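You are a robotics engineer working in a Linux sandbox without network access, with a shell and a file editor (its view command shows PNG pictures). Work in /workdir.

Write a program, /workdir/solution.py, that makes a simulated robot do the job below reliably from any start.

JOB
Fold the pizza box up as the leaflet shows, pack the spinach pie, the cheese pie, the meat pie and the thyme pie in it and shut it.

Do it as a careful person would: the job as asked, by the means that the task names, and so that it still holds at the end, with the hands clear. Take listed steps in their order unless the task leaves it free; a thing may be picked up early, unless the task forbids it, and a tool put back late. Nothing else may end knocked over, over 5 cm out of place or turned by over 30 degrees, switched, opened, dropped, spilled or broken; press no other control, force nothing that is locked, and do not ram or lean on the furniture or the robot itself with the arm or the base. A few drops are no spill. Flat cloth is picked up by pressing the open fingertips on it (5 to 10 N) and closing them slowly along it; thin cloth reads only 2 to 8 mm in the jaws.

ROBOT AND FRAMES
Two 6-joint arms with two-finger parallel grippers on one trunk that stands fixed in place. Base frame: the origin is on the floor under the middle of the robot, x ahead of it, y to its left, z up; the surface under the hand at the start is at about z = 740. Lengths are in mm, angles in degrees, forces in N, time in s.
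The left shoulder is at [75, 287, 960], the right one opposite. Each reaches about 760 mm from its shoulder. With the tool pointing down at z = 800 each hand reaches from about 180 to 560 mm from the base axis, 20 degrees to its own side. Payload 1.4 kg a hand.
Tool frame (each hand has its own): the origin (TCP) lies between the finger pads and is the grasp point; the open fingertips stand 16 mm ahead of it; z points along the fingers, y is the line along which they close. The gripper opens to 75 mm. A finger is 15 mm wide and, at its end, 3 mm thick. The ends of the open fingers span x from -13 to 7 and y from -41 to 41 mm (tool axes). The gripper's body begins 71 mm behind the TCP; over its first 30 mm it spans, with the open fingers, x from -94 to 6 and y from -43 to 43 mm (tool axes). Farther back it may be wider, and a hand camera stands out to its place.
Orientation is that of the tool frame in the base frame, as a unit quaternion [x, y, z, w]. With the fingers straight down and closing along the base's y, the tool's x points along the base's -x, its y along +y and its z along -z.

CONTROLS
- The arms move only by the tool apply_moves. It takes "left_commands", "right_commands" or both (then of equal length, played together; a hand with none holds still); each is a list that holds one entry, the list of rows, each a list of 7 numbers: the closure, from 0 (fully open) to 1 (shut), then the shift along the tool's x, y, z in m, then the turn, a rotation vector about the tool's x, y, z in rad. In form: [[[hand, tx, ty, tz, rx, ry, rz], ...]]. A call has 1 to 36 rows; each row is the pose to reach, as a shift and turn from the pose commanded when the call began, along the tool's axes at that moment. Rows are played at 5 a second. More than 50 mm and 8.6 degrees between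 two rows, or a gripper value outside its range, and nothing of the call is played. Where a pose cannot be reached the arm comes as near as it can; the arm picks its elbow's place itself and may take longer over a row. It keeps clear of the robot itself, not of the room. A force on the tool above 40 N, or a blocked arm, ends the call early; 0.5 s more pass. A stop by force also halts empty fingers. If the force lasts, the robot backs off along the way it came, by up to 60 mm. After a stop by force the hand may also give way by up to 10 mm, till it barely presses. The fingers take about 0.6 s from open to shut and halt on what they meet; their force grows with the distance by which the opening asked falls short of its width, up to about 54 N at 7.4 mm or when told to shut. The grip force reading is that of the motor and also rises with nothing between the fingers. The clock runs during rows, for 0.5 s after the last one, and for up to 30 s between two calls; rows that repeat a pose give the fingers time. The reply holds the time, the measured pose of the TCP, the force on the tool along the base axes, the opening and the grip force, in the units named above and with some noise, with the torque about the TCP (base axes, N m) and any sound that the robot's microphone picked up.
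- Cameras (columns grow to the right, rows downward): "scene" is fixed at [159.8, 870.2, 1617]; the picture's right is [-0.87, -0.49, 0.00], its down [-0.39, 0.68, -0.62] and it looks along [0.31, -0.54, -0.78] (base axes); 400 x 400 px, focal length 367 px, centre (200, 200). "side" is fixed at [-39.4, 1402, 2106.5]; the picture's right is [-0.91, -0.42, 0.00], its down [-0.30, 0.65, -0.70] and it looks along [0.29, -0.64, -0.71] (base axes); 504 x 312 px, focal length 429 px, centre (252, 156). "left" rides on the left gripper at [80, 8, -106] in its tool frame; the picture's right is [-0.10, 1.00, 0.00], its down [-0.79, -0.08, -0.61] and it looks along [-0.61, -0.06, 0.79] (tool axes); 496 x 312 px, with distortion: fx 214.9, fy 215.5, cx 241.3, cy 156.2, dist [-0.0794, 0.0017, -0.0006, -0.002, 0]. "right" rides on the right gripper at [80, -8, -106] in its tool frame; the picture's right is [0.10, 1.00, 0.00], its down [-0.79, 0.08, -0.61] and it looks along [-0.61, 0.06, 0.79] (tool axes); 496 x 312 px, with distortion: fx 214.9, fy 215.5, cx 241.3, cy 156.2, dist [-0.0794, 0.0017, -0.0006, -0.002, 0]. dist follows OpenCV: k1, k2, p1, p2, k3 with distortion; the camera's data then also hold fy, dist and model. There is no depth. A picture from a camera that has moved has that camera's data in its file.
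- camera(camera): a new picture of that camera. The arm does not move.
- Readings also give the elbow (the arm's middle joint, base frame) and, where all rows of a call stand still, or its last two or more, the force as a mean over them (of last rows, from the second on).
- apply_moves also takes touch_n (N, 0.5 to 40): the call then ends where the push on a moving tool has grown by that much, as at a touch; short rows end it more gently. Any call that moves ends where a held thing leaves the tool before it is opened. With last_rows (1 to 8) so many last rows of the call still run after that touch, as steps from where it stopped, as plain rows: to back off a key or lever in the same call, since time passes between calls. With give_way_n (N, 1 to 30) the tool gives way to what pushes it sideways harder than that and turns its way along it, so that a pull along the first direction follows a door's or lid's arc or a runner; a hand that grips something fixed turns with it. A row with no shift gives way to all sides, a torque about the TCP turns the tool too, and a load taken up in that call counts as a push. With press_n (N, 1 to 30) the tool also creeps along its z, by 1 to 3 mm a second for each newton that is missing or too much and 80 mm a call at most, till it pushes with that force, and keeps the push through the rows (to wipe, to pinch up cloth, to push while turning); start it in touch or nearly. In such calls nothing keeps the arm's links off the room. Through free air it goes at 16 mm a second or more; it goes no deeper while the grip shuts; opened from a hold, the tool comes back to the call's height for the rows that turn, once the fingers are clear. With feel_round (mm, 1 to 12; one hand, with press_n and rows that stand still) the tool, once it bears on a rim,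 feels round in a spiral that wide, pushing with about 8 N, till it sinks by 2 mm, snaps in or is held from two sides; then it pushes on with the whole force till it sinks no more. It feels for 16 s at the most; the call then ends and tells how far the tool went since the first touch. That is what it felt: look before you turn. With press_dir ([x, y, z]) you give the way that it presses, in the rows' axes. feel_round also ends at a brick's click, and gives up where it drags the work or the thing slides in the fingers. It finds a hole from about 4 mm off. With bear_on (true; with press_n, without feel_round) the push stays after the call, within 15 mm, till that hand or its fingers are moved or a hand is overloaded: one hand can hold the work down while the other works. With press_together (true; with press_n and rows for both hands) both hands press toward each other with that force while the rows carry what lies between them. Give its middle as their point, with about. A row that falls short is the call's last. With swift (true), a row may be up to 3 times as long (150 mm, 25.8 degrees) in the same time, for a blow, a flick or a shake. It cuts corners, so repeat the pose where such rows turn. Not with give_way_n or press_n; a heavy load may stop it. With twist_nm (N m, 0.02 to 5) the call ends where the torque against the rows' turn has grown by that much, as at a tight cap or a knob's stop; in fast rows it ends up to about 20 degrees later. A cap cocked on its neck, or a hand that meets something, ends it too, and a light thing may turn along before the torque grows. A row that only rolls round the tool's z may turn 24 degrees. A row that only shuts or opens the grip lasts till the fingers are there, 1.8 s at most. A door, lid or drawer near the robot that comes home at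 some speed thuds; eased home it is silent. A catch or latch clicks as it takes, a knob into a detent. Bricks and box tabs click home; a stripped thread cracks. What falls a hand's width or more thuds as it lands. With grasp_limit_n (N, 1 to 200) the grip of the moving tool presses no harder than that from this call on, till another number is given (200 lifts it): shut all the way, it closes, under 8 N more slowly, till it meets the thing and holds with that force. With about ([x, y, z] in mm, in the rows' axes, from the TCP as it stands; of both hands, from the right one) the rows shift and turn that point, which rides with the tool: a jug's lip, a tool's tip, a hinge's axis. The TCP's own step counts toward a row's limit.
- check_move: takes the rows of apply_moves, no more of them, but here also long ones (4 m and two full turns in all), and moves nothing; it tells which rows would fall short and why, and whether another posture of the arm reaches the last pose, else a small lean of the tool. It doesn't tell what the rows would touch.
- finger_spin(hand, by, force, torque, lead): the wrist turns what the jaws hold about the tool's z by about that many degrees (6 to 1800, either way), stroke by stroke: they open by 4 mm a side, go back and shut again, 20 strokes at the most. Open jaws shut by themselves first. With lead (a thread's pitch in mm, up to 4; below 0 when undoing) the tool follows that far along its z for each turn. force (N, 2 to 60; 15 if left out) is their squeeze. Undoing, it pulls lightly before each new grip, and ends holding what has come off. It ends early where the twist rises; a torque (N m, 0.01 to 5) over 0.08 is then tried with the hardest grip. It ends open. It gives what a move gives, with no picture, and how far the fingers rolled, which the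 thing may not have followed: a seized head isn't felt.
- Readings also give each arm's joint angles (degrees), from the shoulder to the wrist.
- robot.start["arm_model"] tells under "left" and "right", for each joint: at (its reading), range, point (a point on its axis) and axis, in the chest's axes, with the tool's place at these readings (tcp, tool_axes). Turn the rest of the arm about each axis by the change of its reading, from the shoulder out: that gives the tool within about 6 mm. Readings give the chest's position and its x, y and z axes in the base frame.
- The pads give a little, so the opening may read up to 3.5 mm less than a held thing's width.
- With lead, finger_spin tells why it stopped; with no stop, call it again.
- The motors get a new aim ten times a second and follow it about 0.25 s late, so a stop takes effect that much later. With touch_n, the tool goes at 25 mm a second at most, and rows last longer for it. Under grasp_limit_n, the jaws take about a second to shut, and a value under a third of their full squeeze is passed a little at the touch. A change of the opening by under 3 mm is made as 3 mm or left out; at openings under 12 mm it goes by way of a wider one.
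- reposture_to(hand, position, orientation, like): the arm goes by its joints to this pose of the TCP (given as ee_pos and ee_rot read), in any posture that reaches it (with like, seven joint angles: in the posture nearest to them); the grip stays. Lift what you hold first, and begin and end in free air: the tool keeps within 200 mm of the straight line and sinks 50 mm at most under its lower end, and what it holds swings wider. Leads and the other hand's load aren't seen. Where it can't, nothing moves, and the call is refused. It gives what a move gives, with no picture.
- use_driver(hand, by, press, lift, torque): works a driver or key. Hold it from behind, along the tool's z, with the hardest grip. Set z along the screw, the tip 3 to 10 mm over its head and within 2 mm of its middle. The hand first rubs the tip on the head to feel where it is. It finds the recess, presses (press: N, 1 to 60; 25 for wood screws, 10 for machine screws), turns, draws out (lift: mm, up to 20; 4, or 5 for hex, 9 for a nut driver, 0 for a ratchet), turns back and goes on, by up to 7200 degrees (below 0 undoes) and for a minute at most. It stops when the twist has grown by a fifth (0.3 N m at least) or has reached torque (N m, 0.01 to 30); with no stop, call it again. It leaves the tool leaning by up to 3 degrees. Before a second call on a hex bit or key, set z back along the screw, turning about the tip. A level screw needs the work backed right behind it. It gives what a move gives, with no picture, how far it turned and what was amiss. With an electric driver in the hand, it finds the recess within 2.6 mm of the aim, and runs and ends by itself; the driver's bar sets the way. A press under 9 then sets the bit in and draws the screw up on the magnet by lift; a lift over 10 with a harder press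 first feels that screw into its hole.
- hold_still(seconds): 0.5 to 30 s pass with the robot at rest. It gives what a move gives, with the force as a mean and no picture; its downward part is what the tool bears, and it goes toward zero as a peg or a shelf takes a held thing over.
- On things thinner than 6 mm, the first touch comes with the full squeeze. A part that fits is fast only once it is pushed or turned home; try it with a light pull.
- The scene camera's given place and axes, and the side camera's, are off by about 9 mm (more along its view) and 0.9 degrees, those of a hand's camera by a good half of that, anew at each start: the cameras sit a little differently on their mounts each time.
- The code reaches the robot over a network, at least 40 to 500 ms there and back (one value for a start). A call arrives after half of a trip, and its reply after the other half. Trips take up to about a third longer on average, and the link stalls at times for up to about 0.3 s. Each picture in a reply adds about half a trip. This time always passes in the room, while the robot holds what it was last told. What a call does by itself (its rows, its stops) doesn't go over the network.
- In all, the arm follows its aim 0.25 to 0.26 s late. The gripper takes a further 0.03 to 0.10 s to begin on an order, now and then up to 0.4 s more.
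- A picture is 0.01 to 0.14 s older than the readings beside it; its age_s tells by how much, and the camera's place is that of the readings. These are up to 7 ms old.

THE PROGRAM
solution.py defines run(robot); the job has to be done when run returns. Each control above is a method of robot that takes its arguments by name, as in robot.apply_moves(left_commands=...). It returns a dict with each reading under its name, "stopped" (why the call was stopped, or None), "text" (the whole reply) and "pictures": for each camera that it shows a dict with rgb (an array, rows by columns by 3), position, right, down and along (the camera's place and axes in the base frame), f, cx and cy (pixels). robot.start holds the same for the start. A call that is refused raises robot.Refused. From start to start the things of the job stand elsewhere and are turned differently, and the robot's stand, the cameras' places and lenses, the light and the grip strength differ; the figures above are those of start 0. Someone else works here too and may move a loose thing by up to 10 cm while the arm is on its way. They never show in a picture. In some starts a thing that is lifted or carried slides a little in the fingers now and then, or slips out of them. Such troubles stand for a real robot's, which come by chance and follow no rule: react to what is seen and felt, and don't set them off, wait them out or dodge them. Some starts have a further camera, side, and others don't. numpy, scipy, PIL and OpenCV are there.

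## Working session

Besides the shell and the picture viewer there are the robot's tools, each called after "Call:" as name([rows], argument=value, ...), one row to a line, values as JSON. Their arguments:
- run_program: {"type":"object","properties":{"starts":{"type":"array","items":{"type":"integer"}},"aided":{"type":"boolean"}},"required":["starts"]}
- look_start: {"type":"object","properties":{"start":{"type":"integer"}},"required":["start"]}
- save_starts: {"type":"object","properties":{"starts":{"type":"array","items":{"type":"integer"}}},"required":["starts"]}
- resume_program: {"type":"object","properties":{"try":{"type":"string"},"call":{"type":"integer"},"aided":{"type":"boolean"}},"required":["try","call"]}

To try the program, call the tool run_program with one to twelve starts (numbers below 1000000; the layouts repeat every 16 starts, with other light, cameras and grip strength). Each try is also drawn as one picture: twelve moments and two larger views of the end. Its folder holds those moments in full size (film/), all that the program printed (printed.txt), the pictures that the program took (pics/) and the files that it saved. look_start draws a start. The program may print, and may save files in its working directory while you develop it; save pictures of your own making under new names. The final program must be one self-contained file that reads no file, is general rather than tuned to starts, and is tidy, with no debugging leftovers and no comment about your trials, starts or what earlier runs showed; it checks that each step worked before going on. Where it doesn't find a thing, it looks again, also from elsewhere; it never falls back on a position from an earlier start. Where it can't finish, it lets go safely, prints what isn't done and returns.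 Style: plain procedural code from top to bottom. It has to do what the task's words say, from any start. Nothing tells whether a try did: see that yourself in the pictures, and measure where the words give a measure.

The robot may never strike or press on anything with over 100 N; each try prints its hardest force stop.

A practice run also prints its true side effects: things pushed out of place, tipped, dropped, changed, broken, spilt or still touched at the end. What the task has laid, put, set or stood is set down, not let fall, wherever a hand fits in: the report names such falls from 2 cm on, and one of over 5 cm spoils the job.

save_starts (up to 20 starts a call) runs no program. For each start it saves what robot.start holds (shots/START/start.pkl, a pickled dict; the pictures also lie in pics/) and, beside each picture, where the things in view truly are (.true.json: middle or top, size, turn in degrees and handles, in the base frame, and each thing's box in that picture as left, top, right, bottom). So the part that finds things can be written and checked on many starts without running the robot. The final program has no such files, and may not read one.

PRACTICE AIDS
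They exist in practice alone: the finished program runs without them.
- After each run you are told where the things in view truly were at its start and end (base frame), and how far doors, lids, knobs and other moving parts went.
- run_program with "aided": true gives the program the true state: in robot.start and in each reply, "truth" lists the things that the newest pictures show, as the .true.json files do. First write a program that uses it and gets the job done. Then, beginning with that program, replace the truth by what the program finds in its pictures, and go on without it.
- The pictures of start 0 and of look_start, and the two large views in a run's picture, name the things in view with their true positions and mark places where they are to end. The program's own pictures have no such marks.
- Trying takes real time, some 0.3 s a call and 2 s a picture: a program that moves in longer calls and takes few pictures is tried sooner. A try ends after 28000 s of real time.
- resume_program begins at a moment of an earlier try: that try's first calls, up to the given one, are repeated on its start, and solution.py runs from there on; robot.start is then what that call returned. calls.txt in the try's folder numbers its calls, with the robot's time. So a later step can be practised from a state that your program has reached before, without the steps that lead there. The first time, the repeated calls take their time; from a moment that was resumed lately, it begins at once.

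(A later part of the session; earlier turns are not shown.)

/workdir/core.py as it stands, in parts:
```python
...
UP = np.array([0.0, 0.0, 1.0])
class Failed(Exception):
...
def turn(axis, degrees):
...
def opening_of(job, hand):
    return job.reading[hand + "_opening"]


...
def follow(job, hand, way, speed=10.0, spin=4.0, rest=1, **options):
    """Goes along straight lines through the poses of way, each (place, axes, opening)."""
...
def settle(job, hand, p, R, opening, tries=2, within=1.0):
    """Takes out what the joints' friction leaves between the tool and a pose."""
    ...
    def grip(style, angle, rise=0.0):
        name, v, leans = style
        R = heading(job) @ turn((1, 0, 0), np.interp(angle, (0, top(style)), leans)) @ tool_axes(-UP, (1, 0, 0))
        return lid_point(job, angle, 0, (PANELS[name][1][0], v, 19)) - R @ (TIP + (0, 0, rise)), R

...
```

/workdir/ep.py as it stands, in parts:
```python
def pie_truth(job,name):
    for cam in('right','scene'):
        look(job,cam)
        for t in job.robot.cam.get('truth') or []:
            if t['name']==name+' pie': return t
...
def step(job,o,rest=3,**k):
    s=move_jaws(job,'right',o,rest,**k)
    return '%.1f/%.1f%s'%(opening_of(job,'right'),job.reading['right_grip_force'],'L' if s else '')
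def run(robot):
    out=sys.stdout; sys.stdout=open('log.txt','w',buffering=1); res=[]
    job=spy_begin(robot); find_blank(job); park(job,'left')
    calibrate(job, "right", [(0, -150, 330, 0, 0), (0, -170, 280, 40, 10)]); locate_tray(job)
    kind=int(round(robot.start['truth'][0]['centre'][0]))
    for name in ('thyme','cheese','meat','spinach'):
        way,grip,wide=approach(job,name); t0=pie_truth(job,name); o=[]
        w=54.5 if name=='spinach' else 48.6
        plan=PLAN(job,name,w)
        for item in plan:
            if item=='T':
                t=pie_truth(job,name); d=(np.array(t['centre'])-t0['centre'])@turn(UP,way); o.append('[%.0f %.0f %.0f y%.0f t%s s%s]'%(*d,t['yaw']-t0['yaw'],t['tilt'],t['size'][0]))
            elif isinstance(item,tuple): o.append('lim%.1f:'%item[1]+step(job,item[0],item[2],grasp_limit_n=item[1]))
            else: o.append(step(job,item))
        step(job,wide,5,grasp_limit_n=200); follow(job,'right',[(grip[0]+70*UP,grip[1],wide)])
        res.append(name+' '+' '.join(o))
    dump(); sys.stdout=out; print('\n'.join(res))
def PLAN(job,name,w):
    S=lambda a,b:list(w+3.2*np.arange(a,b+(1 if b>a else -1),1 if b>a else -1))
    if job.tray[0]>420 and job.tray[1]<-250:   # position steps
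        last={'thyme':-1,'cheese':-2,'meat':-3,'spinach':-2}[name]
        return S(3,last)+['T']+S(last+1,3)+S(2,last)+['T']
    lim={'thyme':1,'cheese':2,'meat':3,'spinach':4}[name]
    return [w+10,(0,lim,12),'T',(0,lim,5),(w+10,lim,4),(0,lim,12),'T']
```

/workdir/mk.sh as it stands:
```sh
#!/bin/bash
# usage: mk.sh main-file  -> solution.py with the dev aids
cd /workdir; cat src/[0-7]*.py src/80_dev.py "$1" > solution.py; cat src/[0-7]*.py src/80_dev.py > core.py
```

Call:
run_program(starts=[84,88], aided=true)

```text
start 84: the program crashed; ended at 0 s after 0 calls; force stops 0; side effects: none; picture: runs/073_start84/film.png
truly, at the start (base frame, mm): pizza box middle [386.0, 135.0, 741.0], turned 20.0 degrees; spinach pie middle [414.0, -330.0, 754.0], turned 28.0 degrees; pizza box inside top [385.0, 137.0, 743.0], turned 20.0 degrees; cheese pie middle [451.0, -221.0, 753.0], turned -160.0 degrees; meat pie middle [487.0, -303.0, 753.0], turned 19.0 degrees; thyme pie middle [380.0, -252.0, 753.0], turned 32.0 degrees; pizza box left side middle [271.0, 92.0, 741.0], turned to 0.0 degrees (shut 90.0, open 0.0); pizza box left front ear middle [315.0, -27.0, 741.0], turned to -0.0 degrees (shut 90.0, open 0.0); pizza box front wall middle [431.0, 15.0, 741.0], turned to -0.0 degrees (shut 90.0, open 0.0); pizza box wall top middle [441.0, -13.0, 741.0], turned to -0.0 degrees (shut 90.0, open 0.0); pizza box inner wall middle [451.0, -41.0, 741.0], turned to 0.0 degrees (shut 90.0, open 0.0); pizza box left back ear middle [226.0, 212.0, 741.0], turned to 0.0 degrees (shut 90.0, open 0.0); pizza box back wall middle [341.0, 255.0, 741.0], turned to -0.0 degrees (shut 90.0, open 0.0); pizza box right side middle [502.0, 178.0, 741.0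], turned to 0.0 degrees (shut 90.0, open 0.0); pizza box right front ear middle [546.0, 58.0, 741.0], turned to -0.0 degrees (shut 90.0, open 0.0); red tin middle [410.0, -780.0, 760.0], turned -96.0 degrees
truly, at the end (base frame, mm): pizza box middle [386.0, 135.0, 741.0], turned 20.0 degrees; spinach pie middle [414.0, -330.0, 754.0], turned 28.0 degrees; pizza box inside top [385.0, 137.0, 743.0], turned 20.0 degrees; cheese pie middle [451.0, -221.0, 753.0], turned -160.0 degrees; meat pie middle [487.0, -303.0, 753.0], turned 19.0 degrees; thyme pie middle [380.0, -252.0, 753.0], turned 32.0 degrees; pizza box left side middle [271.0, 92.0, 741.0], turned to 0.0 degrees (shut 90.0, open 0.0); pizza box left front ear middle [315.0, -27.0, 741.0], turned to -0.0 degrees (shut 90.0, open 0.0); pizza box front wall middle [431.0, 15.0, 741.0], turned to -0.0 degrees (shut 90.0, open 0.0); pizza box wall top middle [441.0, -13.0, 741.0], turned to -0.0 degrees (shut 90.0, open 0.0); pizza box inner wall middle [451.0, -41.0, 741.0], turned to 0.0 degrees (shut 90.0, open 0.0); pizza box left back ear middle [226.0, 212.0, 741.0], turned to 0.0 degrees (shut 90.0, open 0.0); pizza box back wall middle [341.0, 255.0, 741.0], turned to -0.0 degrees (shut 90.0, open 0.0); pizza box right side middle [502.0, 178.0, 741.0], turned to 0.0 degrees (shut 90.0, open 0.0); pizza box right front ear middle [546.0, 58.0, 741.0], turned to -0.0 degrees (shut 90.0, open 0.0); red tin middle [410.0, -780.0, 760.0], turned -96.0 degrees
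truly, parts that move: pizza box left side turns from 90 (shut) to 0 (open) degrees: 0 at the start, 0 to 0 on the way, 0 at the end; pizza box left front ear turns from 90 (shut) to 0 (open) degrees: -0 at the start, -0 to -0 on the way, -0 at the end; pizza box front wall turns from 90 (shut) to 0 (open) degrees: -0 at the start, -0 to -0 on the way, -0 at the end; pizza box wall top turns from 90 (shut) to 0 (open) degrees: -0 at the start, -0 to -0 on the way, -0 at the end; pizza box inner wall turns from 90 (shut) to 0 (open) degrees: 0 at the start, 0 to 0 on the way, 0 at the end; pizza box left back ear turns from 90 (shut) to 0 (open) degrees: 0 at the start, 0 to 0 on the way, 0 at the end; pizza box back wall turns from 90 (shut) to 0 (open) degrees: -0 at the start, -0 to -0 on the way, -0 at the end; pizza box right side turns from 90 (shut) to 0 (open) degrees: 0 at the start, 0 to 0 on the way, 0 at the end
Traceback (most recent call last):
  File "solution.py", line 2355, in run
    out=sys.stdout; sys.stdout=open('log.txt','w',buffering=1); res=[]
        ^^^
NameError: name 'sys' is not defined. Did you forget to import 'sys'?

start 88: the program crashed; ended at 0 s after 0 calls; force stops 0; side effects: none; picture: runs/073_start88/film.png
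truly, at the start (base frame, mm): pizza box middle [335.0, 235.0, 741.0], turned 23.0 degrees; spinach pie middle [466.0, -114.0, 754.0], turned 140.0 degrees; pizza box inside top [335.0, 236.0, 743.0], turned 23.0 degrees; cheese pie middle [351.0, -122.0, 753.0], turned -48.0 degrees; meat pie middle [413.0, -57.0, 753.0], turned 131.0 degrees; thyme pie middle [407.0, -176.0, 753.0], turned 144.0 degrees; small baking tin middle [410.0, -116.0, 746.0], turned 136.0 degrees; pizza box left front ear middle [272.0, 69.0, 741.0], turned to -0.0 degrees (shut 90.0, open 0.0); pizza box front wall middle [385.0, 116.0, 741.0], turned to -0.0 degrees (shut 90.0, open 0.0); pizza box wall top middle [397.0, 89.0, 741.0], turned to -0.0 degrees (shut 90.0, open 0.0); pizza box left side middle [222.0, 187.0, 741.0], turned to 0.0 degrees (shut 90.0, open 0.0); pizza box inner wall middle [408.0, 62.0, 741.0], turned to -0.0 degrees (shut 90.0, open 0.0); pizza box right front ear middle [498.0, 165.0, 741.0], turned to -0.0 degrees (shut 90.0, open 0.0); pizza box right side middle [449.0, 283.0, 741.0], turned to 0.0 degrees (shut 90.0, open 0.0); pizza box left back ear middle [172.0, 304.0, 741.0], turned to 0.0 degrees (shut 90.0, open 0.0); pizza box back wall middle [285.0, 353.0, 741.0], turned to -0.0 degrees (shut 90.0, open 0.0)
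truly, at the end (base frame, mm): pizza box middle [335.0, 235.0, 741.0], turned 23.0 degrees; spinach pie middle [466.0, -114.0, 754.0], turned 140.0 degrees; pizza box inside top [335.0, 236.0, 743.0], turned 23.0 degrees; cheese pie middle [351.0, -122.0, 753.0], turned -48.0 degrees; meat pie middle [413.0, -57.0, 753.0], turned 131.0 degrees; thyme pie middle [407.0, -176.0, 753.0], turned 144.0 degrees; small baking tin middle [410.0, -116.0, 746.0], turned 136.0 degrees; pizza box left front ear middle [272.0, 69.0, 741.0], turned to -0.0 degrees (shut 90.0, open 0.0); pizza box front wall middle [385.0, 116.0, 741.0], turned to -0.0 degrees (shut 90.0, open 0.0); pizza box wall top middle [397.0, 89.0, 741.0], turned to -0.0 degrees (shut 90.0, open 0.0); pizza box left side middle [222.0, 187.0, 741.0], turned to 0.0 degrees (shut 90.0, open 0.0); pizza box inner wall middle [408.0, 62.0, 741.0], turned to -0.0 degrees (shut 90.0, open 0.0); pizza box right front ear middle [498.0, 165.0, 741.0], turned to -0.0 degrees (shut 90.0, open 0.0); pizza box right side middle [449.0, 283.0, 741.0], turned to 0.0 degrees (shut 90.0, open 0.0); pizza box left back ear middle [172.0, 304.0, 741.0], turned to 0.0 degrees (shut 90.0, open 0.0); pizza box back wall middle [285.0, 353.0, 741.0], turned to -0.0 degrees (shut 90.0, open 0.0)
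truly, parts that move: pizza box left front ear turns from 90 (shut) to 0 (open) degrees: -0 at the start, -0 to -0 on the way, -0 at the end; pizza box front wall turns from 90 (shut) to 0 (open) degrees: -0 at the start, -0 to -0 on the way, -0 at the end; pizza box wall top turns from 90 (shut) to 0 (open) degrees: -0 at the start, -0 to -0 on the way, -0 at the end; pizza box left side turns from 90 (shut) to 0 (open) degrees: 0 at the start, 0 to 0 on the way, 0 at the end; pizza box inner wall turns from 90 (shut) to 0 (open) degrees: -0 at the start, -0 to -0 on the way, -0 at the end; pizza box right front ear turns from 90 (shut) to 0 (open) degrees: -0 at the start, -0 to -0 on the way, -0 at the end; pizza box right side turns from 90 (shut) to 0 (open) degrees: 0 at the start, 0 to 0 on the way, 0 at the end; pizza box left back ear turns from 90 (shut) to 0 (open) degrees: 0 at the start, 0 to 0 on the way, 0 at the end
Traceback (most recent call last):
  File "solution.py", line 2355, in run
    out=sys.stdout; sys.stdout=open('log.txt','w',buffering=1); res=[]
        ^^^
NameError: name 'sys' is not defined. Did you forget to import 'sys'?
```

```bash
cd /workdir; sed -i '1i import sys' ep.py; sed -i '/kind=int/d' ep.py; ./mk.sh ep.py; python3 -m pyflakes solution.py 2>/dev/null | head -5; python3 -c "import ast;ast.parse(open('solution.py').read())"
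```

```text
(no output)
```

Call:
run_program(starts=[84,88], aided=true)

```text
start 84: the program ran to its end; ended at 253 s after 280 calls; force stops 0; side effects: pie meat broken; pie cheese broken; pie thyme broken; picture: runs/074_start84/film.png
truly, at the start (base frame, mm): pizza box middle [386.0, 135.0, 741.0], turned 20.0 degrees; spinach pie middle [414.0, -330.0, 754.0], turned 28.0 degrees; pizza box inside top [385.0, 137.0, 743.0], turned 20.0 degrees; cheese pie middle [451.0, -221.0, 753.0], turned -160.0 degrees; meat pie middle [487.0, -303.0, 753.0], turned 19.0 degrees; thyme pie middle [380.0, -252.0, 753.0], turned 32.0 degrees; pizza box left side middle [271.0, 92.0, 741.0], turned to 0.0 degrees (shut 90.0, open 0.0); pizza box left front ear middle [315.0, -27.0, 741.0], turned to -0.0 degrees (shut 90.0, open 0.0); pizza box front wall middle [431.0, 15.0, 741.0], turned to -0.0 degrees (shut 90.0, open 0.0); pizza box wall top middle [441.0, -13.0, 741.0], turned to -0.0 degrees (shut 90.0, open 0.0); pizza box inner wall middle [451.0, -41.0, 741.0], turned to 0.0 degrees (shut 90.0, open 0.0); pizza box left back ear middle [226.0, 212.0, 741.0], turned to 0.0 degrees (shut 90.0, open 0.0); pizza box back wall middle [341.0, 255.0, 741.0], turned to -0.0 degrees (shut 90.0, open 0.0); pizza box right side middle [502.0, 178.0, 741.0], turned to 0.0 degrees (shut 90.0, open 0.0); pizza box right front ear middle [546.0, 58.0, 741.0], turned to -0.0 degrees (shut 90.0, open 0.0); red tin middle [410.0, -780.0, 760.0], turned -96.0 degrees
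truly, at the end (base frame, mm): pizza box middle [386.0, 135.0, 741.0], turned 20.0 degrees; spinach pie middle [412.0, -330.0, 754.0], turned 28.0 degrees; pizza box inside top [385.0, 137.0, 743.0], turned 20.0 degrees; cheese pie middle [450.0, -219.0, 753.0], turned -162.0 degrees; meat pie middle [488.0, -304.0, 753.0], turned 20.0 degrees; thyme pie middle [380.0, -250.0, 753.0], turned 34.0 degrees; small baking tin middle [434.0, -278.0, 746.0], turned 24.0 degrees; pizza box lid middle [299.0, 371.0, 741.0], turned to 0.0 degrees (shut 90.0, open 0.0); pizza box right lid wing middle [403.0, 413.0, 741.0], turned to 0.0 degrees (shut 90.0, open 0.0); pizza box lid flap middle [257.0, 482.0, 741.0], turned to 0.0 degrees (shut 90.0, open 0.0); pizza box back wall middle [341.0, 255.0, 741.0], turned to -0.0 degrees (shut 90.0, open 0.0); pizza box left lid wing middle [191.0, 335.0, 741.0], turned to 0.0 degrees (shut 90.0, open 0.0); pizza box right back ear middle [457.0, 297.0, 741.0], turned to 0.0 degrees (shut 90.0, open 0.0); pizza box inner wall middle [451.0, -41.0, 741.0], turned to 0.0 degrees (shut 90.0, open 0.0); pizza box left back ear middle [226.0, 212.0, 741.0], turned to 0.0 degrees (shut 90.0, open 0.0); pizza box wall top middle [441.0, -13.0, 741.0], turned to -0.0 degrees (shut 90.0, open 0.0)
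truly, parts that move: pizza box left side turns from 90 (shut) to 0 (open) degrees: 0 at the start, 0 to 0 on the way, 0 at the end; pizza box left front ear turns from 90 (shut) to 0 (open) degrees: -0 at the start, -0 to -0 on the way, -0 at the end; pizza box front wall turns from 90 (shut) to 0 (open) degrees: -0 at the start, -0 to -0 on the way, -0 at the end; pizza box wall top turns from 90 (shut) to 0 (open) degrees: -0 at the start, -0 to -0 on the way, -0 at the end; pizza box inner wall turns from 90 (shut) to 0 (open) degrees: 0 at the start, 0 to 0 on the way, 0 at the end; pizza box left back ear turns from 90 (shut) to 0 (open) degrees: 0 at the start, 0 to 0 on the way, 0 at the end; pizza box back wall turns from 90 (shut) to 0 (open) degrees: -0 at the start, -0 to -0 on the way, -0 at the end; pizza box right side turns from 90 (shut) to 0 (open) degrees: 0 at the start, 0 to 0 on the way, 0 at the end
thyme 58.0/0.0 55.0/0.1 51.9/0.4 49.1/0.9 45.2/0.1 [0 2 0 y2 t0 s52.0] 48.4/0.0 51.4/0.1 55.4/0.2 58.4/0.0 55.4/0.0 51.4/0.1 48.4/0.0 43.8/1.9L [0 2 0 y2 t0 s52.0]
cheese 57.8/0.0 54.7/0.1 51.8/0.2 46.6/1.8 45.4/2.7 42.1/0.9 [-0 2 0 y-1 t0 s52.0] 45.2/0.1 48.2/0.1 52.2/0.0 55.2/0.0 58.2/0.0 55.2/0.0 52.2/0.1 48.2/0.0 45.4/0.1 42.1/0.1 [-0 2 0 y-2 t0 s52.0]
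meat 58.0/0.1 55.0/0.0 52.1/0.7 48.9/0.7 45.6/2.5 41.7/5.5L 37.2/7.8L [-0 -1 0 y1 t0 s52.0] 42.0/0.7 45.5/0.5 48.4/0.0 51.5/0.0 55.4/0.1 58.5/0.0 55.4/0.2 51.5/0.1 48.4/0.2 44.1/1.2L 40.7/3.9 38.6/5.1L [-0 -1 0 y1 t0 s52.0]
spinach 63.8/0.2 60.8/0.1 57.8/0.4 54.6/1.5 51.5/0.0L 47.7/3.8 [-2 1 0 y0 t0 s67.0] 51.2/1.7 54.3/0.3 57.3/0.1 61.3/0.1 64.3/0.2 61.3/0.0 57.3/0.0 54.5/0.1 51.2/0.0 45.9/4.3 [-2 1 0 y0 t0 s67.0]

start 88: the program ran to its end; ended at 208 s after 191 calls; force stops 0; side effects: none; picture: runs/074_start88/film.png
truly, at the start (base frame, mm): pizza box middle [335.0, 235.0, 741.0], turned 23.0 degrees; spinach pie middle [466.0, -114.0, 754.0], turned 140.0 degrees; pizza box inside top [335.0, 236.0, 743.0], turned 23.0 degrees; cheese pie middle [351.0, -122.0, 753.0], turned -48.0 degrees; meat pie middle [413.0, -57.0, 753.0], turned 131.0 degrees; thyme pie middle [407.0, -176.0, 753.0], turned 144.0 degrees; small baking tin middle [410.0, -116.0, 746.0], turned 136.0 degrees; pizza box left front ear middle [272.0, 69.0, 741.0], turned to -0.0 degrees (shut 90.0, open 0.0); pizza box front wall middle [385.0, 116.0, 741.0], turned to -0.0 degrees (shut 90.0, open 0.0); pizza box wall top middle [397.0, 89.0, 741.0], turned to -0.0 degrees (shut 90.0, open 0.0); pizza box left side middle [222.0, 187.0, 741.0], turned to 0.0 degrees (shut 90.0, open 0.0); pizza box inner wall middle [408.0, 62.0, 741.0], turned to -0.0 degrees (shut 90.0, open 0.0); pizza box right front ear middle [498.0, 165.0, 741.0], turned to -0.0 degrees (shut 90.0, open 0.0); pizza box right side middle [449.0, 283.0, 741.0], turned to 0.0 degrees (shut 90.0, open 0.0); pizza box left back ear middle [172.0, 304.0, 741.0], turned to 0.0 degrees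 (shut 90.0, open 0.0); pizza box back wall middle [285.0, 353.0, 741.0], turned to -0.0 degrees (shut 90.0, open 0.0)
truly, at the end (base frame, mm): pizza box middle [335.0, 235.0, 741.0], turned 23.0 degrees; spinach pie middle [466.0, -114.0, 754.0], turned 140.0 degrees; pizza box inside top [335.0, 236.0, 743.0], turned 23.0 degrees; cheese pie middle [351.0, -124.0, 753.0], turned -47.0 degrees; meat pie middle [414.0, -57.0, 753.0], turned 130.0 degrees; thyme pie middle [407.0, -177.0, 753.0], turned 144.0 degrees; small baking tin middle [410.0, -116.0, 746.0], turned 136.0 degrees; pizza box inner wall middle [408.0, 62.0, 741.0], turned to -0.0 degrees (shut 90.0, open 0.0); pizza box right back ear middle [399.0, 400.0, 741.0], turned to 0.0 degrees (shut 90.0, open 0.0); pizza box wall top middle [397.0, 89.0, 741.0], turned to -0.0 degrees (shut 90.0, open 0.0); pizza box back wall middle [285.0, 353.0, 741.0], turned to -0.0 degrees (shut 90.0, open 0.0); pizza box right lid wing middle [340.0, 513.0, 741.0], turned to 0.0 degrees (shut 90.0, open 0.0); pizza box lid middle [238.0, 466.0, 741.0], turned to 0.0 degrees (shut 90.0, open 0.0); pizza box front wall middle [385.0, 116.0, 741.0], turned to -0.0 degrees (shut 90.0, open 0.0); pizza box right side middle [449.0, 283.0, 741.0], turned to 0.0 degrees (shut 90.0, open 0.0); pizza box left front ear middle [272.0, 69.0, 741.0], turned to -0.0 degrees (shut 90.0, open 0.0)
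truly, parts that move: pizza box left front ear turns from 90 (shut) to 0 (open) degrees: -0 at the start, -0 to -0 on the way, -0 at the end; pizza box front wall turns from 90 (shut) to 0 (open) degrees: -0 at the start, -0 to -0 on the way, -0 at the end; pizza box wall top turns from 90 (shut) to 0 (open) degrees: -0 at the start, -0 to -0 on the way, -0 at the end; pizza box left side turns from 90 (shut) to 0 (open) degrees: 0 at the start, 0 to 0 on the way, 0 at the end; pizza box inner wall turns from 90 (shut) to 0 (open) degrees: -0 at the start, -0 to -0 on the way, -0 at the end; pizza box right front ear turns from 90 (shut) to 0 (open) degrees: -0 at the start, -0 to -0 on the way, -0 at the end; pizza box right side turns from 90 (shut) to 0 (open) degrees: 0 at the start, 0 to 0 on the way, 0 at the end; pizza box left back ear turns from 90 (shut) to 0 (open) degrees: 0 at the start, 0 to 0 on the way, 0 at the end
thyme 59.0/0.1 lim1.0:48.2/1.0 [0 -1 0 y0 t0 s52.0] lim1.0:48.2/1.2 lim1.0:58.3/0.1 lim1.0:46.3/1.6 [0 -1 0 y0 t0 s52.0]
cheese 59.0/0.1 lim2.0:45.6/2.3 [0 -2 0 y1 t0 s52.0] lim2.0:45.6/2.6 lim2.0:58.6/0.1 lim2.0:45.4/2.9 [0 -2 0 y1 t0 s52.0]
meat 59.0/0.0 lim3.0:43.0/5.3 [1 -1 0 y-1 t0 s52.0] lim3.0:43.0/5.2 lim3.0:58.8/0.1 lim3.0:43.2/4.7 [1 -1 0 y-1 t0 s52.0]
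spinach 65.0/0.0 lim4.0:49.2/3.6 [0 0 0 y0 t0 s67.0] lim4.0:49.2/3.8 lim4.0:64.3/0.2 lim4.0:49.0/3.8 [0 0 0 y0 t0 s67.0]
```

```bash
cd /workdir
for b in 53 58 63; do echo "-- $b"; grep -h -n "GENTLE\|snug\|grasp_limit" bak/src_run$b/60_pies.py | cut -c1-150; done; for d in runs/053_* runs/055_* runs/058_*; do f=$d/log.txt; [ -f $f ] || f=$d/printed.txt; echo "${d:5} $(grep -hE "gripped|  held" $f | awk '{printf "%s%s/%s ", ($1=="held"?">":"|"), $2, $3}')"; done | awk 'NF>1' | cut -c1-190
```

```text
-- 53
57:            follow(job, hand, [(*rim_grip(start, style, 30), 24)], speed=14, grasp_limit_n=200)
129:GENTLE = 3.2
227:    follow(job, hand, [(*pie_grip(point, floor, way, lean, 26), wide)], speed=12, grasp_limit_n=GENTLE)
-- 58
59:            follow(job, hand, [(*rim_grip(start, style, 30), 24)], speed=14, grasp_limit_n=200)
133:GENTLE = 3.2
228:    wide, snug = (74, 48) if name == "spinach" else (68, 43)
243:    follow(job, hand, [(*pie_grip(point, floor, way, lean, 26), wide)], speed=12, grasp_limit_n=GENTLE)
249:    move_jaws(job, hand, snug, 10)
251:    follow(job, hand, [(*pie_grip(point, floor, way, lean, 14), snug)], speed=5, rest=4)
254:    if width > snug + 14 or (width < snug + 2.5 and job.reading["right_grip_force"] < 0.6):
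255:        follow(job, hand, [(*pie_grip(point, floor, way, lean, 4), snug)], speed=5)
268:    stopped = follow(job, hand, [(*step, snug) for step in path], speed=11)
274:        follow(job, hand, [(*path[-1], snug)])
275:    settle(job, hand, *path[-1], snug, tries=1, within=2)
277:    settle(job, hand, *down, snug, within=1.5)
-- 63
59:            follow(job, hand, [(*rim_grip(start, style, 30), 24)], speed=14, grasp_limit_n=200)
133:GENTLE = 2.6
228:    wide, snug = np.array((74, 50.0) if name == "spinach" else (68, 45.0)) - (0, min(len(missed), 2))
243:    follow(job, hand, [(*pie_grip(point, floor, way, lean, 26), wide)], speed=12, grasp_limit_n=GENTLE)
249:    move_jaws(job, hand, snug, 10)
251:    follow(job, hand, [(*pie_grip(point, floor, way, lean, 14), snug)], speed=5, rest=4)
254:    if width > snug + 12 or (width < snug + 1.5 and job.reading["right_grip_force"] < 0.6):
255:        follow(job, hand, [(*pie_grip(point, floor, way, lean, 4), snug)], speed=5)
268:    stopped = follow(job, hand, [(*step, snug) for step in path], speed=11)
274:        follow(job, hand, [(*path[-1], snug)])
275:    settle(job, hand, *path[-1], snug, tries=1, within=2)
277:    settle(job, hand, *down, snug, within=1.5)
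053_start0 >50.2/3.1 >44.2/4.1 >46.6/6.7 >39.8/6.8 
053_start13 >49.8/4.0 >42.3/5.7 >44.4/3.8 >43.2/5.1 
053_start14 >50.4/3.7 >45.0/2.5 >45.3/3.3 >45.3/2.8 
053_start3 >50.7/2.6 >45.6/2.7 >45.6/2.5 >43.3/4.2 
053_start6 >48.5/4.1 >46.6/2.3 >43.9/3.5 >45.1/3.3 
053_start9 >50.0/2.5 >42.4/5.7 >45.1/3.4 >44.1/3.8 
055_start17 |50.9/2.4 >50.9/3.0 |45.6/2.3 >45.6/2.7 |43.8/4.4 >43.8/4.0 |45.8/2.3 >45.8/3.2 
055_start18 |50.2/3.6 >50.2/4.2 |46.5/2.1 >46.5/4.9 |54.1/2.3 >54.1/0.1 |51.8/2.6 >51.8/0.0 |51.2/2.5 >51.2/0.1 |48.8/3.9 >48.8/0.1 |50.2/2.6 >50.2/0.1 |49.8/2.3 >49.8/0.0 |49.8/2.4 >49.8/0.
055_start21 |48.8/4.1 >48.8/4.3 |45.2/2.9 >45.2/2.6 |44.2/3.8 >44.2/3.7 |46.4/2.4 >46.4/1.9 
055_start23 |51.1/2.6 >51.1/2.6 |45.9/3.0 >45.9/2.6 |45.5/2.9 >45.5/2.8 |44.0/3.8 >44.0/3.2 
055_start27 |49.8/3.2 >49.8/3.2 |42.6/5.2 >42.6/5.6 |45.5/3.2 >45.5/2.4 |46.2/2.4 >46.2/1.8 
055_start28 |48.3/4.1 >48.3/4.7 |44.4/3.7 >44.4/3.7 |44.1/3.2 >44.1/3.8 |44.1/4.3 >44.1/3.5 
055_start31 |48.6/4.9 >48.6/4.8 |46.3/2.3 >46.3/2.2 |45.2/3.8 >45.2/3.2 |45.2/2.9 >45.2/2.8 
058_start32 |49.9/2.9 >49.9/4.1 |46.5/2.1 >46.5/2.4 |46.5/2.8 >46.5/2.4 |45.3/2.6 >45.3/2.5 
058_start33 |49.6/3.8 >49.6/3.9 |44.7/2.7 >44.7/3.2 |44.7/3.5 >44.7/3.3 |46.4/2.2 >46.4/1.4 
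058_start34 |48.3/4.9 >48.3/4.7 |45.2/2.8 >45.2/2.8 |44.5/3.2 >44.5/3.7 |42.9/4.9 >42.9/4.8 
058_start40 |48.9/4.4 >48.9/4.5 |43.2/0.1 >43.2/1.1 |44.1/3.8 >44.1/4.0 |46.5/2.2 >46.5/1.8 
058_start42 |50.9/2.4 >50.9/2.8 |45.8/1.4 >45.8/2.2 |45.8/2.8 >45.8/2.6 |42.2/5.4 >42.6/5.1 
058_start43 |53.2/2.4 >53.2/3.5 |46.2/2.7 >46.2/2.7 |45.1/3.0 >44.9/0.1 |44.9/3.1 >44.9/3.4 |43.3/4.8 >43.3/4.7 
058_start46 |50.2/3.8 >50.2/4.6 |45.2/3.4 >45.2/3.1 |45.2/3.0 >45.2/3.3 |46.0/2.4 >46.0/2.6 
```

```bash
cd /workdir; python3 - <<'E'
s=open('ep.py').read()
a=s.index("        plan=PLAN"); b=s.index("        step(job,wide,5")
s=s[:a]+'''        for k,lim in enumerate((1.5,1.5,1.5,2.0,2.0)):
            off=turn(UP,way)@(0,(0,3,-3,0,0)[k],0)
            settle(job,'right',grip[0]+off,grip[1],wide,within=1.5)
            o.append('| '+step(job,0,14,grasp_limit_n=lim))
            st=follow(job,'right',[(grip[0]+off+14*UP,grip[1],0)],speed=5,rest=4); t=pie_truth(job,name)
            o.append('%.1f/%.1f%s z%.0f'%(opening_of(job,'right'),job.reading['right_grip_force'],'L'*bool(st),t['centre'][2]-t0['centre'][2]))
            follow(job,'right',[(grip[0]+off+2*UP,grip[1],0)],speed=5); step(job,wide,5)
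'''+s[b:s.index('def PLAN')]
open('ep.py','w').write(s)
E
./mk.sh ep.py
```

```text
(no output)
```

Call:
run_program(starts=[84,88,93,57], aided=true)

```text
start 84: the program ran to its end; ended at 404 s after 372 calls; force stops 0; side effects: none; picture: runs/075_start84/film.png
truly, at the start (base frame, mm): pizza box middle [386.0, 135.0, 741.0], turned 20.0 degrees; spinach pie middle [414.0, -330.0, 754.0], turned 28.0 degrees; pizza box inside top [385.0, 137.0, 743.0], turned 20.0 degrees; cheese pie middle [451.0, -221.0, 753.0], turned -160.0 degrees; meat pie middle [487.0, -303.0, 753.0], turned 19.0 degrees; thyme pie middle [380.0, -252.0, 753.0], turned 32.0 degrees; pizza box left side middle [271.0, 92.0, 741.0], turned to 0.0 degrees (shut 90.0, open 0.0); pizza box left front ear middle [315.0, -27.0, 741.0], turned to -0.0 degrees (shut 90.0, open 0.0); pizza box front wall middle [431.0, 15.0, 741.0], turned to -0.0 degrees (shut 90.0, open 0.0); pizza box wall top middle [441.0, -13.0, 741.0], turned to -0.0 degrees (shut 90.0, open 0.0); pizza box inner wall middle [451.0, -41.0, 741.0], turned to 0.0 degrees (shut 90.0, open 0.0); pizza box left back ear middle [226.0, 212.0, 741.0], turned to 0.0 degrees (shut 90.0, open 0.0); pizza box back wall middle [341.0, 255.0, 741.0], turned to -0.0 degrees (shut 90.0, open 0.0); pizza box right side middle [502.0, 178.0, 741.0], turned to 0.0 degrees (shut 90.0, open 0.0); pizza box right front ear middle [546.0, 58.0, 741.0], turned to -0.0 degrees (shut 90.0, open 0.0); red tin middle [410.0, -780.0, 760.0], turned -96.0 degrees
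truly, at the end (base frame, mm): pizza box middle [386.0, 135.0, 741.0], turned 20.0 degrees; spinach pie middle [423.0, -327.0, 754.0], turned 23.0 degrees; pizza box inside top [385.0, 137.0, 743.0], turned 20.0 degrees; cheese pie middle [453.0, -218.0, 753.0], turned -161.0 degrees; meat pie middle [498.0, -301.0, 753.0], turned 17.0 degrees; thyme pie middle [389.0, -249.0, 753.0], turned 31.0 degrees; small baking tin middle [434.0, -278.0, 746.0], turned 24.0 degrees; pizza box lid middle [299.0, 371.0, 741.0], turned to 0.0 degrees (shut 90.0, open 0.0); pizza box right lid wing middle [403.0, 413.0, 741.0], turned to 0.0 degrees (shut 90.0, open 0.0); pizza box lid flap middle [257.0, 482.0, 741.0], turned to 0.0 degrees (shut 90.0, open 0.0); pizza box back wall middle [341.0, 255.0, 741.0], turned to -0.0 degrees (shut 90.0, open 0.0); pizza box left lid wing middle [191.0, 335.0, 741.0], turned to 0.0 degrees (shut 90.0, open 0.0); pizza box right back ear middle [457.0, 297.0, 741.0], turned to 0.0 degrees (shut 90.0, open 0.0); pizza box inner wall middle [451.0, -41.0, 741.0], turned to 0.0 degrees (shut 90.0, open 0.0); pizza box left back ear middle [226.0, 212.0, 741.0], turned to 0.0 degrees (shut 90.0, open 0.0); pizza box wall top middle [441.0, -13.0, 741.0], turned to -0.0 degrees (shut 90.0, open 0.0)
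truly, parts that move: pizza box left side turns from 90 (shut) to 0 (open) degrees: 0 at the start, 0 to 0 on the way, 0 at the end; pizza box left front ear turns from 90 (shut) to 0 (open) degrees: -0 at the start, -0 to -0 on the way, -0 at the end; pizza box front wall turns from 90 (shut) to 0 (open) degrees: -0 at the start, -0 to -0 on the way, -0 at the end; pizza box wall top turns from 90 (shut) to 0 (open) degrees: -0 at the start, -0 to -0 on the way, -0 at the end; pizza box inner wall turns from 90 (shut) to 0 (open) degrees: 0 at the start, 0 to 0 on the way, 0 at the end; pizza box left back ear turns from 90 (shut) to 0 (open) degrees: 0 at the start, 0 to 0 on the way, 0 at the end; pizza box back wall turns from 90 (shut) to 0 (open) degrees: -0 at the start, -0 to -0 on the way, -0 at the end; pizza box right side turns from 90 (shut) to 0 (open) degrees: 0 at the start, 0 to 0 on the way, 0 at the end
thyme | 44.7/3.2 44.7/3.3 z11 | 44.8/2.7 44.8/3.0 z11 | 49.1/0.8 44.4/3.0 z5 | 47.0/1.8 47.0/1.8 z12 | 44.5/3.6 44.5/3.2 z10
cheese | 47.9/0.7 47.9/1.6 z10 | 45.6/2.6 45.6/2.6 z9 | 46.2/1.9 46.2/2.1 z10 | 46.8/1.7 46.8/1.7 z9 | 45.5/2.7 45.5/2.6 z9
meat | 46.2/2.7 46.1/2.0 z8 | 46.8/2.2 46.8/2.1 z9 | 46.2/2.3 46.2/2.0 z10 | 45.4/2.3 45.4/2.0 z10 | 46.1/2.1 46.1/2.4 z10
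spinach | 53.3/1.4 53.3/1.7 z8 | 52.9/2.4 52.9/2.0 z10 | 55.3/1.0 55.3/1.4 z10 | 52.8/2.0 52.6/2.5 z11 | 52.4/2.0 52.4/2.1 z9

start 88: the program ran to its end; ended at 425 s after 369 calls; force stops 0; side effects: none; picture: runs/075_start88/film.png
truly, at the start (base frame, mm): pizza box middle [335.0, 235.0, 741.0], turned 23.0 degrees; spinach pie middle [466.0, -114.0, 754.0], turned 140.0 degrees; pizza box inside top [335.0, 236.0, 743.0], turned 23.0 degrees; cheese pie middle [351.0, -122.0, 753.0], turned -48.0 degrees; meat pie middle [413.0, -57.0, 753.0], turned 131.0 degrees; thyme pie middle [407.0, -176.0, 753.0], turned 144.0 degrees; small baking tin middle [410.0, -116.0, 746.0], turned 136.0 degrees; pizza box left front ear middle [272.0, 69.0, 741.0], turned to -0.0 degrees (shut 90.0, open 0.0); pizza box front wall middle [385.0, 116.0, 741.0], turned to -0.0 degrees (shut 90.0, open 0.0); pizza box wall top middle [397.0, 89.0, 741.0], turned to -0.0 degrees (shut 90.0, open 0.0); pizza box left side middle [222.0, 187.0, 741.0], turned to 0.0 degrees (shut 90.0, open 0.0); pizza box inner wall middle [408.0, 62.0, 741.0], turned to -0.0 degrees (shut 90.0, open 0.0); pizza box right front ear middle [498.0, 165.0, 741.0], turned to -0.0 degrees (shut 90.0, open 0.0); pizza box right side middle [449.0, 283.0, 741.0], turned to 0.0 degrees (shut 90.0, open 0.0); pizza box left back ear middle [172.0, 304.0, 741.0], turned to 0.0 degrees (shut 90.0, open 0.0); pizza box back wall middle [285.0, 353.0, 741.0], turned to -0.0 degrees (shut 90.0, open 0.0)
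truly, at the end (base frame, mm): pizza box middle [335.0, 235.0, 741.0], turned 23.0 degrees; spinach pie middle [471.0, -117.0, 754.0], turned 145.0 degrees; pizza box inside top [335.0, 236.0, 743.0], turned 23.0 degrees; cheese pie middle [355.0, -122.0, 753.0], turned -46.0 degrees; meat pie middle [419.0, -52.0, 753.0], turned 130.0 degrees; thyme pie middle [410.0, -179.0, 753.0], turned 145.0 degrees; small baking tin middle [410.0, -116.0, 746.0], turned 136.0 degrees; pizza box inner wall middle [408.0, 62.0, 741.0], turned to -0.0 degrees (shut 90.0, open 0.0); pizza box right back ear middle [399.0, 400.0, 741.0], turned to 0.0 degrees (shut 90.0, open 0.0); pizza box wall top middle [397.0, 89.0, 741.0], turned to -0.0 degrees (shut 90.0, open 0.0); pizza box back wall middle [285.0, 353.0, 741.0], turned to -0.0 degrees (shut 90.0, open 0.0); pizza box right lid wing middle [340.0, 513.0, 741.0], turned to 0.0 degrees (shut 90.0, open 0.0); pizza box lid middle [238.0, 466.0, 741.0], turned to 0.0 degrees (shut 90.0, open 0.0); pizza box front wall middle [385.0, 116.0, 741.0], turned to -0.0 degrees (shut 90.0, open 0.0); pizza box right side middle [449.0, 283.0, 741.0], turned to 0.0 degrees (shut 90.0, open 0.0); pizza box left front ear middle [272.0, 69.0, 741.0], turned to -0.0 degrees (shut 90.0, open 0.0)
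truly, parts that move: pizza box left front ear turns from 90 (shut) to 0 (open) degrees: -0 at the start, -0 to -0 on the way, -0 at the end; pizza box front wall turns from 90 (shut) to 0 (open) degrees: -0 at the start, -0 to -0 on the way, -0 at the end; pizza box wall top turns from 90 (shut) to 0 (open) degrees: -0 at the start, -0 to -0 on the way, -0 at the end; pizza box left side turns from 90 (shut) to 0 (open) degrees: 0 at the start, 0 to 0 on the way, 0 at the end; pizza box inner wall turns from 90 (shut) to 0 (open) degrees: -0 at the start, -0 to -0 on the way, -0 at the end; pizza box right front ear turns from 90 (shut) to 0 (open) degrees: -0 at the start, -0 to -0 on the way, -0 at the end; pizza box right side turns from 90 (shut) to 0 (open) degrees: 0 at the start, 0 to 0 on the way, 0 at the end; pizza box left back ear turns from 90 (shut) to 0 (open) degrees: 0 at the start, 0 to 0 on the way, 0 at the end
thyme | 45.1/2.7 45.1/3.7 z10 | 44.6/3.4 44.6/3.4 z11 | 45.1/2.7 45.1/2.8 z10 | 44.4/3.6 44.4/3.3 z11 | 41.3/6.3 41.3/6.5 z11
cheese | 44.4/3.5 44.4/3.7 z11 | 46.8/1.7 46.8/1.6 z11 | 45.1/3.2 45.1/2.7 z11 | 45.6/2.8 45.6/3.0 z10 | 46.1/2.1 46.1/2.0 z10
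meat | 45.6/2.9 45.6/3.1 z8 | 46.1/2.2 46.1/2.0 z7 | 45.8/2.3 45.8/3.0 z11 | 45.6/2.3 45.4/3.5 z9 | 46.1/2.6 46.1/2.1 z10
spinach | 53.3/2.1 53.3/1.9 z8 | 52.8/1.7 52.8/2.0 z9 | 53.8/4.1L 53.3/1.9 z9 | 50.2/2.8 50.2/3.1 z8 | 51.6/2.6 51.6/1.6 z7

start 93: the program ran to its end; ended at 366 s after 367 calls; force stops 0; side effects: none; picture: runs/075_start93/film.png
truly, at the start (base frame, mm): pizza box middle [506.0, 153.0, 741.0], turned 3.0 degrees; spinach pie middle [376.0, -278.0, 754.0], turned -66.0 degrees; pizza box inside top [506.0, 155.0, 743.0], turned 3.0 degrees; cheese pie middle [482.0, -323.0, 753.0], turned 106.0 degrees; meat pie middle [398.0, -353.0, 753.0], turned -75.0 degrees; thyme pie middle [456.0, -249.0, 753.0], turned -62.0 degrees; pizza box left front ear middle [391.0, 19.0, 741.0], turned to -0.0 degrees (shut 90.0, open 0.0); small baking tin middle [427.0, -301.0, 746.0], turned -70.0 degrees; pizza box left side middle [383.0, 146.0, 741.0], turned to 0.0 degrees (shut 90.0, open 0.0); pizza box front wall middle [513.0, 25.0, 741.0], turned to -0.0 degrees (shut 90.0, open 0.0); pizza box wall top middle [515.0, -5.0, 741.0], turned to -0.0 degrees (shut 90.0, open 0.0); pizza box left back ear middle [376.0, 273.0, 741.0], turned to 0.0 degrees (shut 90.0, open 0.0); pizza box inner wall middle [517.0, -34.0, 741.0], turned to 0.0 degrees (shut 90.0, open 0.0); pizza box back wall middle [498.0, 281.0, 741.0], turned to -0.0 degrees (shut 90.0, open 0.0); pizza box right front ear middle [636.0, 33.0, 741.0], turned to -0.0 degrees (shut 90.0, open 0.0); pizza box right side middle [629.0, 160.0, 741.0], turned to 0.0 degrees (shut 90.0, open 0.0)
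truly, at the end (base frame, mm): pizza box middle [506.0, 153.0, 741.0], turned 3.0 degrees; spinach pie middle [379.0, -279.0, 754.0], turned -70.0 degrees; pizza box inside top [506.0, 155.0, 743.0], turned 3.0 degrees; cheese pie middle [489.0, -326.0, 753.0], turned 105.0 degrees; meat pie middle [397.0, -355.0, 753.0], turned -74.0 degrees; thyme pie middle [462.0, -251.0, 753.0], turned -60.0 degrees; small baking tin middle [427.0, -301.0, 746.0], turned -70.0 degrees; pizza box left lid wing middle [378.0, 401.0, 741.0], turned to 0.0 degrees (shut 90.0, open 0.0); pizza box left back ear middle [376.0, 273.0, 741.0], turned to 0.0 degrees (shut 90.0, open 0.0); pizza box lid middle [491.0, 404.0, 741.0], turned to 0.0 degrees (shut 90.0, open 0.0); pizza box lid flap middle [484.0, 522.0, 741.0], turned to 0.0 degrees (shut 90.0, open 0.0); pizza box back wall middle [498.0, 281.0, 741.0], turned to -0.0 degrees (shut 90.0, open 0.0); pizza box inner wall middle [517.0, -34.0, 741.0], turned to 0.0 degrees (shut 90.0, open 0.0); pizza box left front ear middle [391.0, 19.0, 741.0], turned to -0.0 degrees (shut 90.0, open 0.0); pizza box wall top middle [515.0, -5.0, 741.0], turned to -0.0 degrees (shut 90.0, open 0.0); pizza box right lid wing middle [604.0, 414.0, 741.0], turned to 0.0 degrees (shut 90.0, open 0.0)
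truly, parts that move: pizza box left front ear turns from 90 (shut) to 0 (open) degrees: -0 at the start, -0 to -0 on the way, -0 at the end; pizza box left side turns from 90 (shut) to 0 (open) degrees: 0 at the start, 0 to 0 on the way, 0 at the end; pizza box front wall turns from 90 (shut) to 0 (open) degrees: -0 at the start, -0 to -0 on the way, -0 at the end; pizza box wall top turns from 90 (shut) to 0 (open) degrees: -0 at the start, -0 to -0 on the way, -0 at the end; pizza box left back ear turns from 90 (shut) to 0 (open) degrees: 0 at the start, 0 to 0 on the way, 0 at the end; pizza box inner wall turns from 90 (shut) to 0 (open) degrees: 0 at the start, 0 to 0 on the way, 0 at the end; pizza box back wall turns from 90 (shut) to 0 (open) degrees: -0 at the start, -0 to -0 on the way, -0 at the end; pizza box right front ear turns from 90 (shut) to 0 (open) degrees: -0 at the start, -0 to -0 on the way, -0 at the end
thyme | 44.8/3.4 44.8/3.3 z10 | 49.2/1.3 49.2/1.0 z9 | 44.6/3.2 44.6/3.6 z9 | 44.5/3.4 44.5/3.5 z9 | 45.0/3.0 45.0/3.5 z10
cheese | 44.8/3.6 44.8/3.5 z7 | 44.3/3.4 44.3/3.0 z9 | 50.5/1.3 50.5/1.2 z8 | 45.0/2.8 45.0/2.9 z9 | 46.5/2.2 46.5/1.5 z10
meat | 46.2/2.2 46.2/2.1 z10 | 45.8/2.4 45.8/3.0 z11 | 45.6/2.8 45.6/3.0 z10 | 45.4/2.4 45.4/2.3 z10 | 46.9/1.3 46.9/2.3 z10
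spinach | 52.4/2.5 52.4/2.1 z11 | 52.8/1.5 52.8/2.2 z10 | 51.7/2.4 51.7/1.9 z12 | 51.5/3.0 51.5/2.1 z10 | 49.0/4.4 49.0/4.3 z10

start 57: the program ran to its end; ended at 466 s after 385 calls; force stops 0; side effects: none; picture: runs/075_start57/film.png
truly, at the start (base frame, mm): pizza box middle [359.0, 180.0, 741.0], turned 1.0 degrees; spinach pie middle [542.0, -238.0, 754.0], turned 141.0 degrees; pizza box inside top [359.0, 182.0, 743.0], turned 1.0 degrees; cheese pie middle [427.0, -247.0, 753.0], turned -47.0 degrees; meat pie middle [489.0, -181.0, 753.0], turned 132.0 degrees; thyme pie middle [484.0, -300.0, 753.0], turned 145.0 degrees; pizza box left front ear middle [237.0, 51.0, 741.0], turned to -0.0 degrees (shut 90.0, open 0.0); pizza box front wall middle [360.0, 52.0, 741.0], turned to -0.0 degrees (shut 90.0, open 0.0); pizza box wall top middle [361.0, 22.0, 741.0], turned to -0.0 degrees (shut 90.0, open 0.0); pizza box inner wall middle [361.0, -7.0, 741.0], turned to 0.0 degrees (shut 90.0, open 0.0); pizza box left side middle [236.0, 179.0, 741.0], turned to 0.0 degrees (shut 90.0, open 0.0); small baking tin middle [486.0, -241.0, 746.0], turned 137.0 degrees; pizza box right front ear middle [483.0, 54.0, 741.0], turned to -0.0 degrees (shut 90.0, open 0.0); pizza box right side middle [482.0, 181.0, 741.0], turned to 0.0 degrees (shut 90.0, open 0.0); pizza box left back ear middle [235.0, 307.0, 741.0], turned to 0.0 degrees (shut 90.0, open 0.0); pizza box back wall middle [358.0, 308.0, 741.0], turned to -0.0 degrees (shut 90.0, open 0.0)
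truly, at the end (base frame, mm): pizza box middle [359.0, 180.0, 741.0], turned 1.0 degrees; spinach pie middle [549.0, -241.0, 754.0], turned 146.0 degrees; pizza box inside top [359.0, 182.0, 743.0], turned 1.0 degrees; cheese pie middle [434.0, -246.0, 753.0], turned -45.0 degrees; meat pie middle [492.0, -181.0, 753.0], turned 130.0 degrees; thyme pie middle [488.0, -301.0, 753.0], turned 146.0 degrees; small baking tin middle [486.0, -241.0, 746.0], turned 137.0 degrees; pizza box lid middle [357.0, 431.0, 741.0], turned to 0.0 degrees (shut 90.0, open 0.0); pizza box left lid wing middle [244.0, 434.0, 741.0], turned to 0.0 degrees (shut 90.0, open 0.0); pizza box back wall middle [358.0, 308.0, 741.0], turned to -0.0 degrees (shut 90.0, open 0.0); pizza box right lid wing middle [470.0, 436.0, 741.0], turned to 0.0 degrees (shut 90.0, open 0.0); pizza box left back ear middle [235.0, 307.0, 741.0], turned to 0.0 degrees (shut 90.0, open 0.0); pizza box lid flap middle [356.0, 550.0, 741.0], turned to 0.0 degrees (shut 90.0, open 0.0); pizza box right back ear middle [481.0, 309.0, 741.0], turned to 0.0 degrees (shut 90.0, open 0.0); pizza box inner wall middle [361.0, -7.0, 741.0], turned to 0.0 degrees (shut 90.0, open 0.0); pizza box right front ear middle [483.0, 54.0, 741.0], turned to -0.0 degrees (shut 90.0, open 0.0)
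truly, parts that move: pizza box left front ear turns from 90 (shut) to 0 (open) degrees: -0 at the start, -0 to -0 on the way, -0 at the end; pizza box front wall turns from 90 (shut) to 0 (open) degrees: -0 at the start, -0 to -0 on the way, -0 at the end; pizza box wall top turns from 90 (shut) to 0 (open) degrees: -0 at the start, -0 to -0 on the way, -0 at the end; pizza box inner wall turns from 90 (shut) to 0 (open) degrees: 0 at the start, 0 to 0 on the way, 0 at the end; pizza box left side turns from 90 (shut) to 0 (open) degrees: 0 at the start, 0 to 0 on the way, 0 at the end; pizza box right front ear turns from 90 (shut) to 0 (open) degrees: -0 at the start, -0 to -0 on the way, -0 at the end; pizza box right side turns from 90 (shut) to 0 (open) degrees: 0 at the start, 0 to 0 on the way, 0 at the end; pizza box left back ear turns from 90 (shut) to 0 (open) degrees: 0 at the start, 0 to 0 on the way, 0 at the end
thyme | 49.3/1.0 49.3/1.2 z7 | 48.1/1.2 48.1/1.3 z11 | 46.4/2.1 46.4/2.5 z9 | 44.7/2.9 44.7/3.9 z11 | 44.4/3.6 44.4/3.8 z13
cheese | 44.7/3.1 44.7/3.3 z10 | 42.6/5.9 42.6/5.2 z10 | 44.7/3.1 44.7/3.5 z8 | 43.5/4.3 43.5/3.7 z13 | 45.5/2.4 45.5/2.8 z10
meat | 44.4/3.1 44.4/3.6 z10 | 48.7/0.7 48.7/0.9 z10 | 49.0/1.7 49.0/1.6 z11 | 47.6/1.1 47.6/1.5 z10 | 45.5/3.0 45.5/2.9 z7
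spinach | 53.4/2.0 53.4/1.8 z8 | 51.9/2.4 51.9/2.8 z11 | 52.5/1.9 52.5/1.8 z8 | 50.5/3.1 50.5/3.1 z9 | 51.9/1.9 51.9/2.3 z5
```

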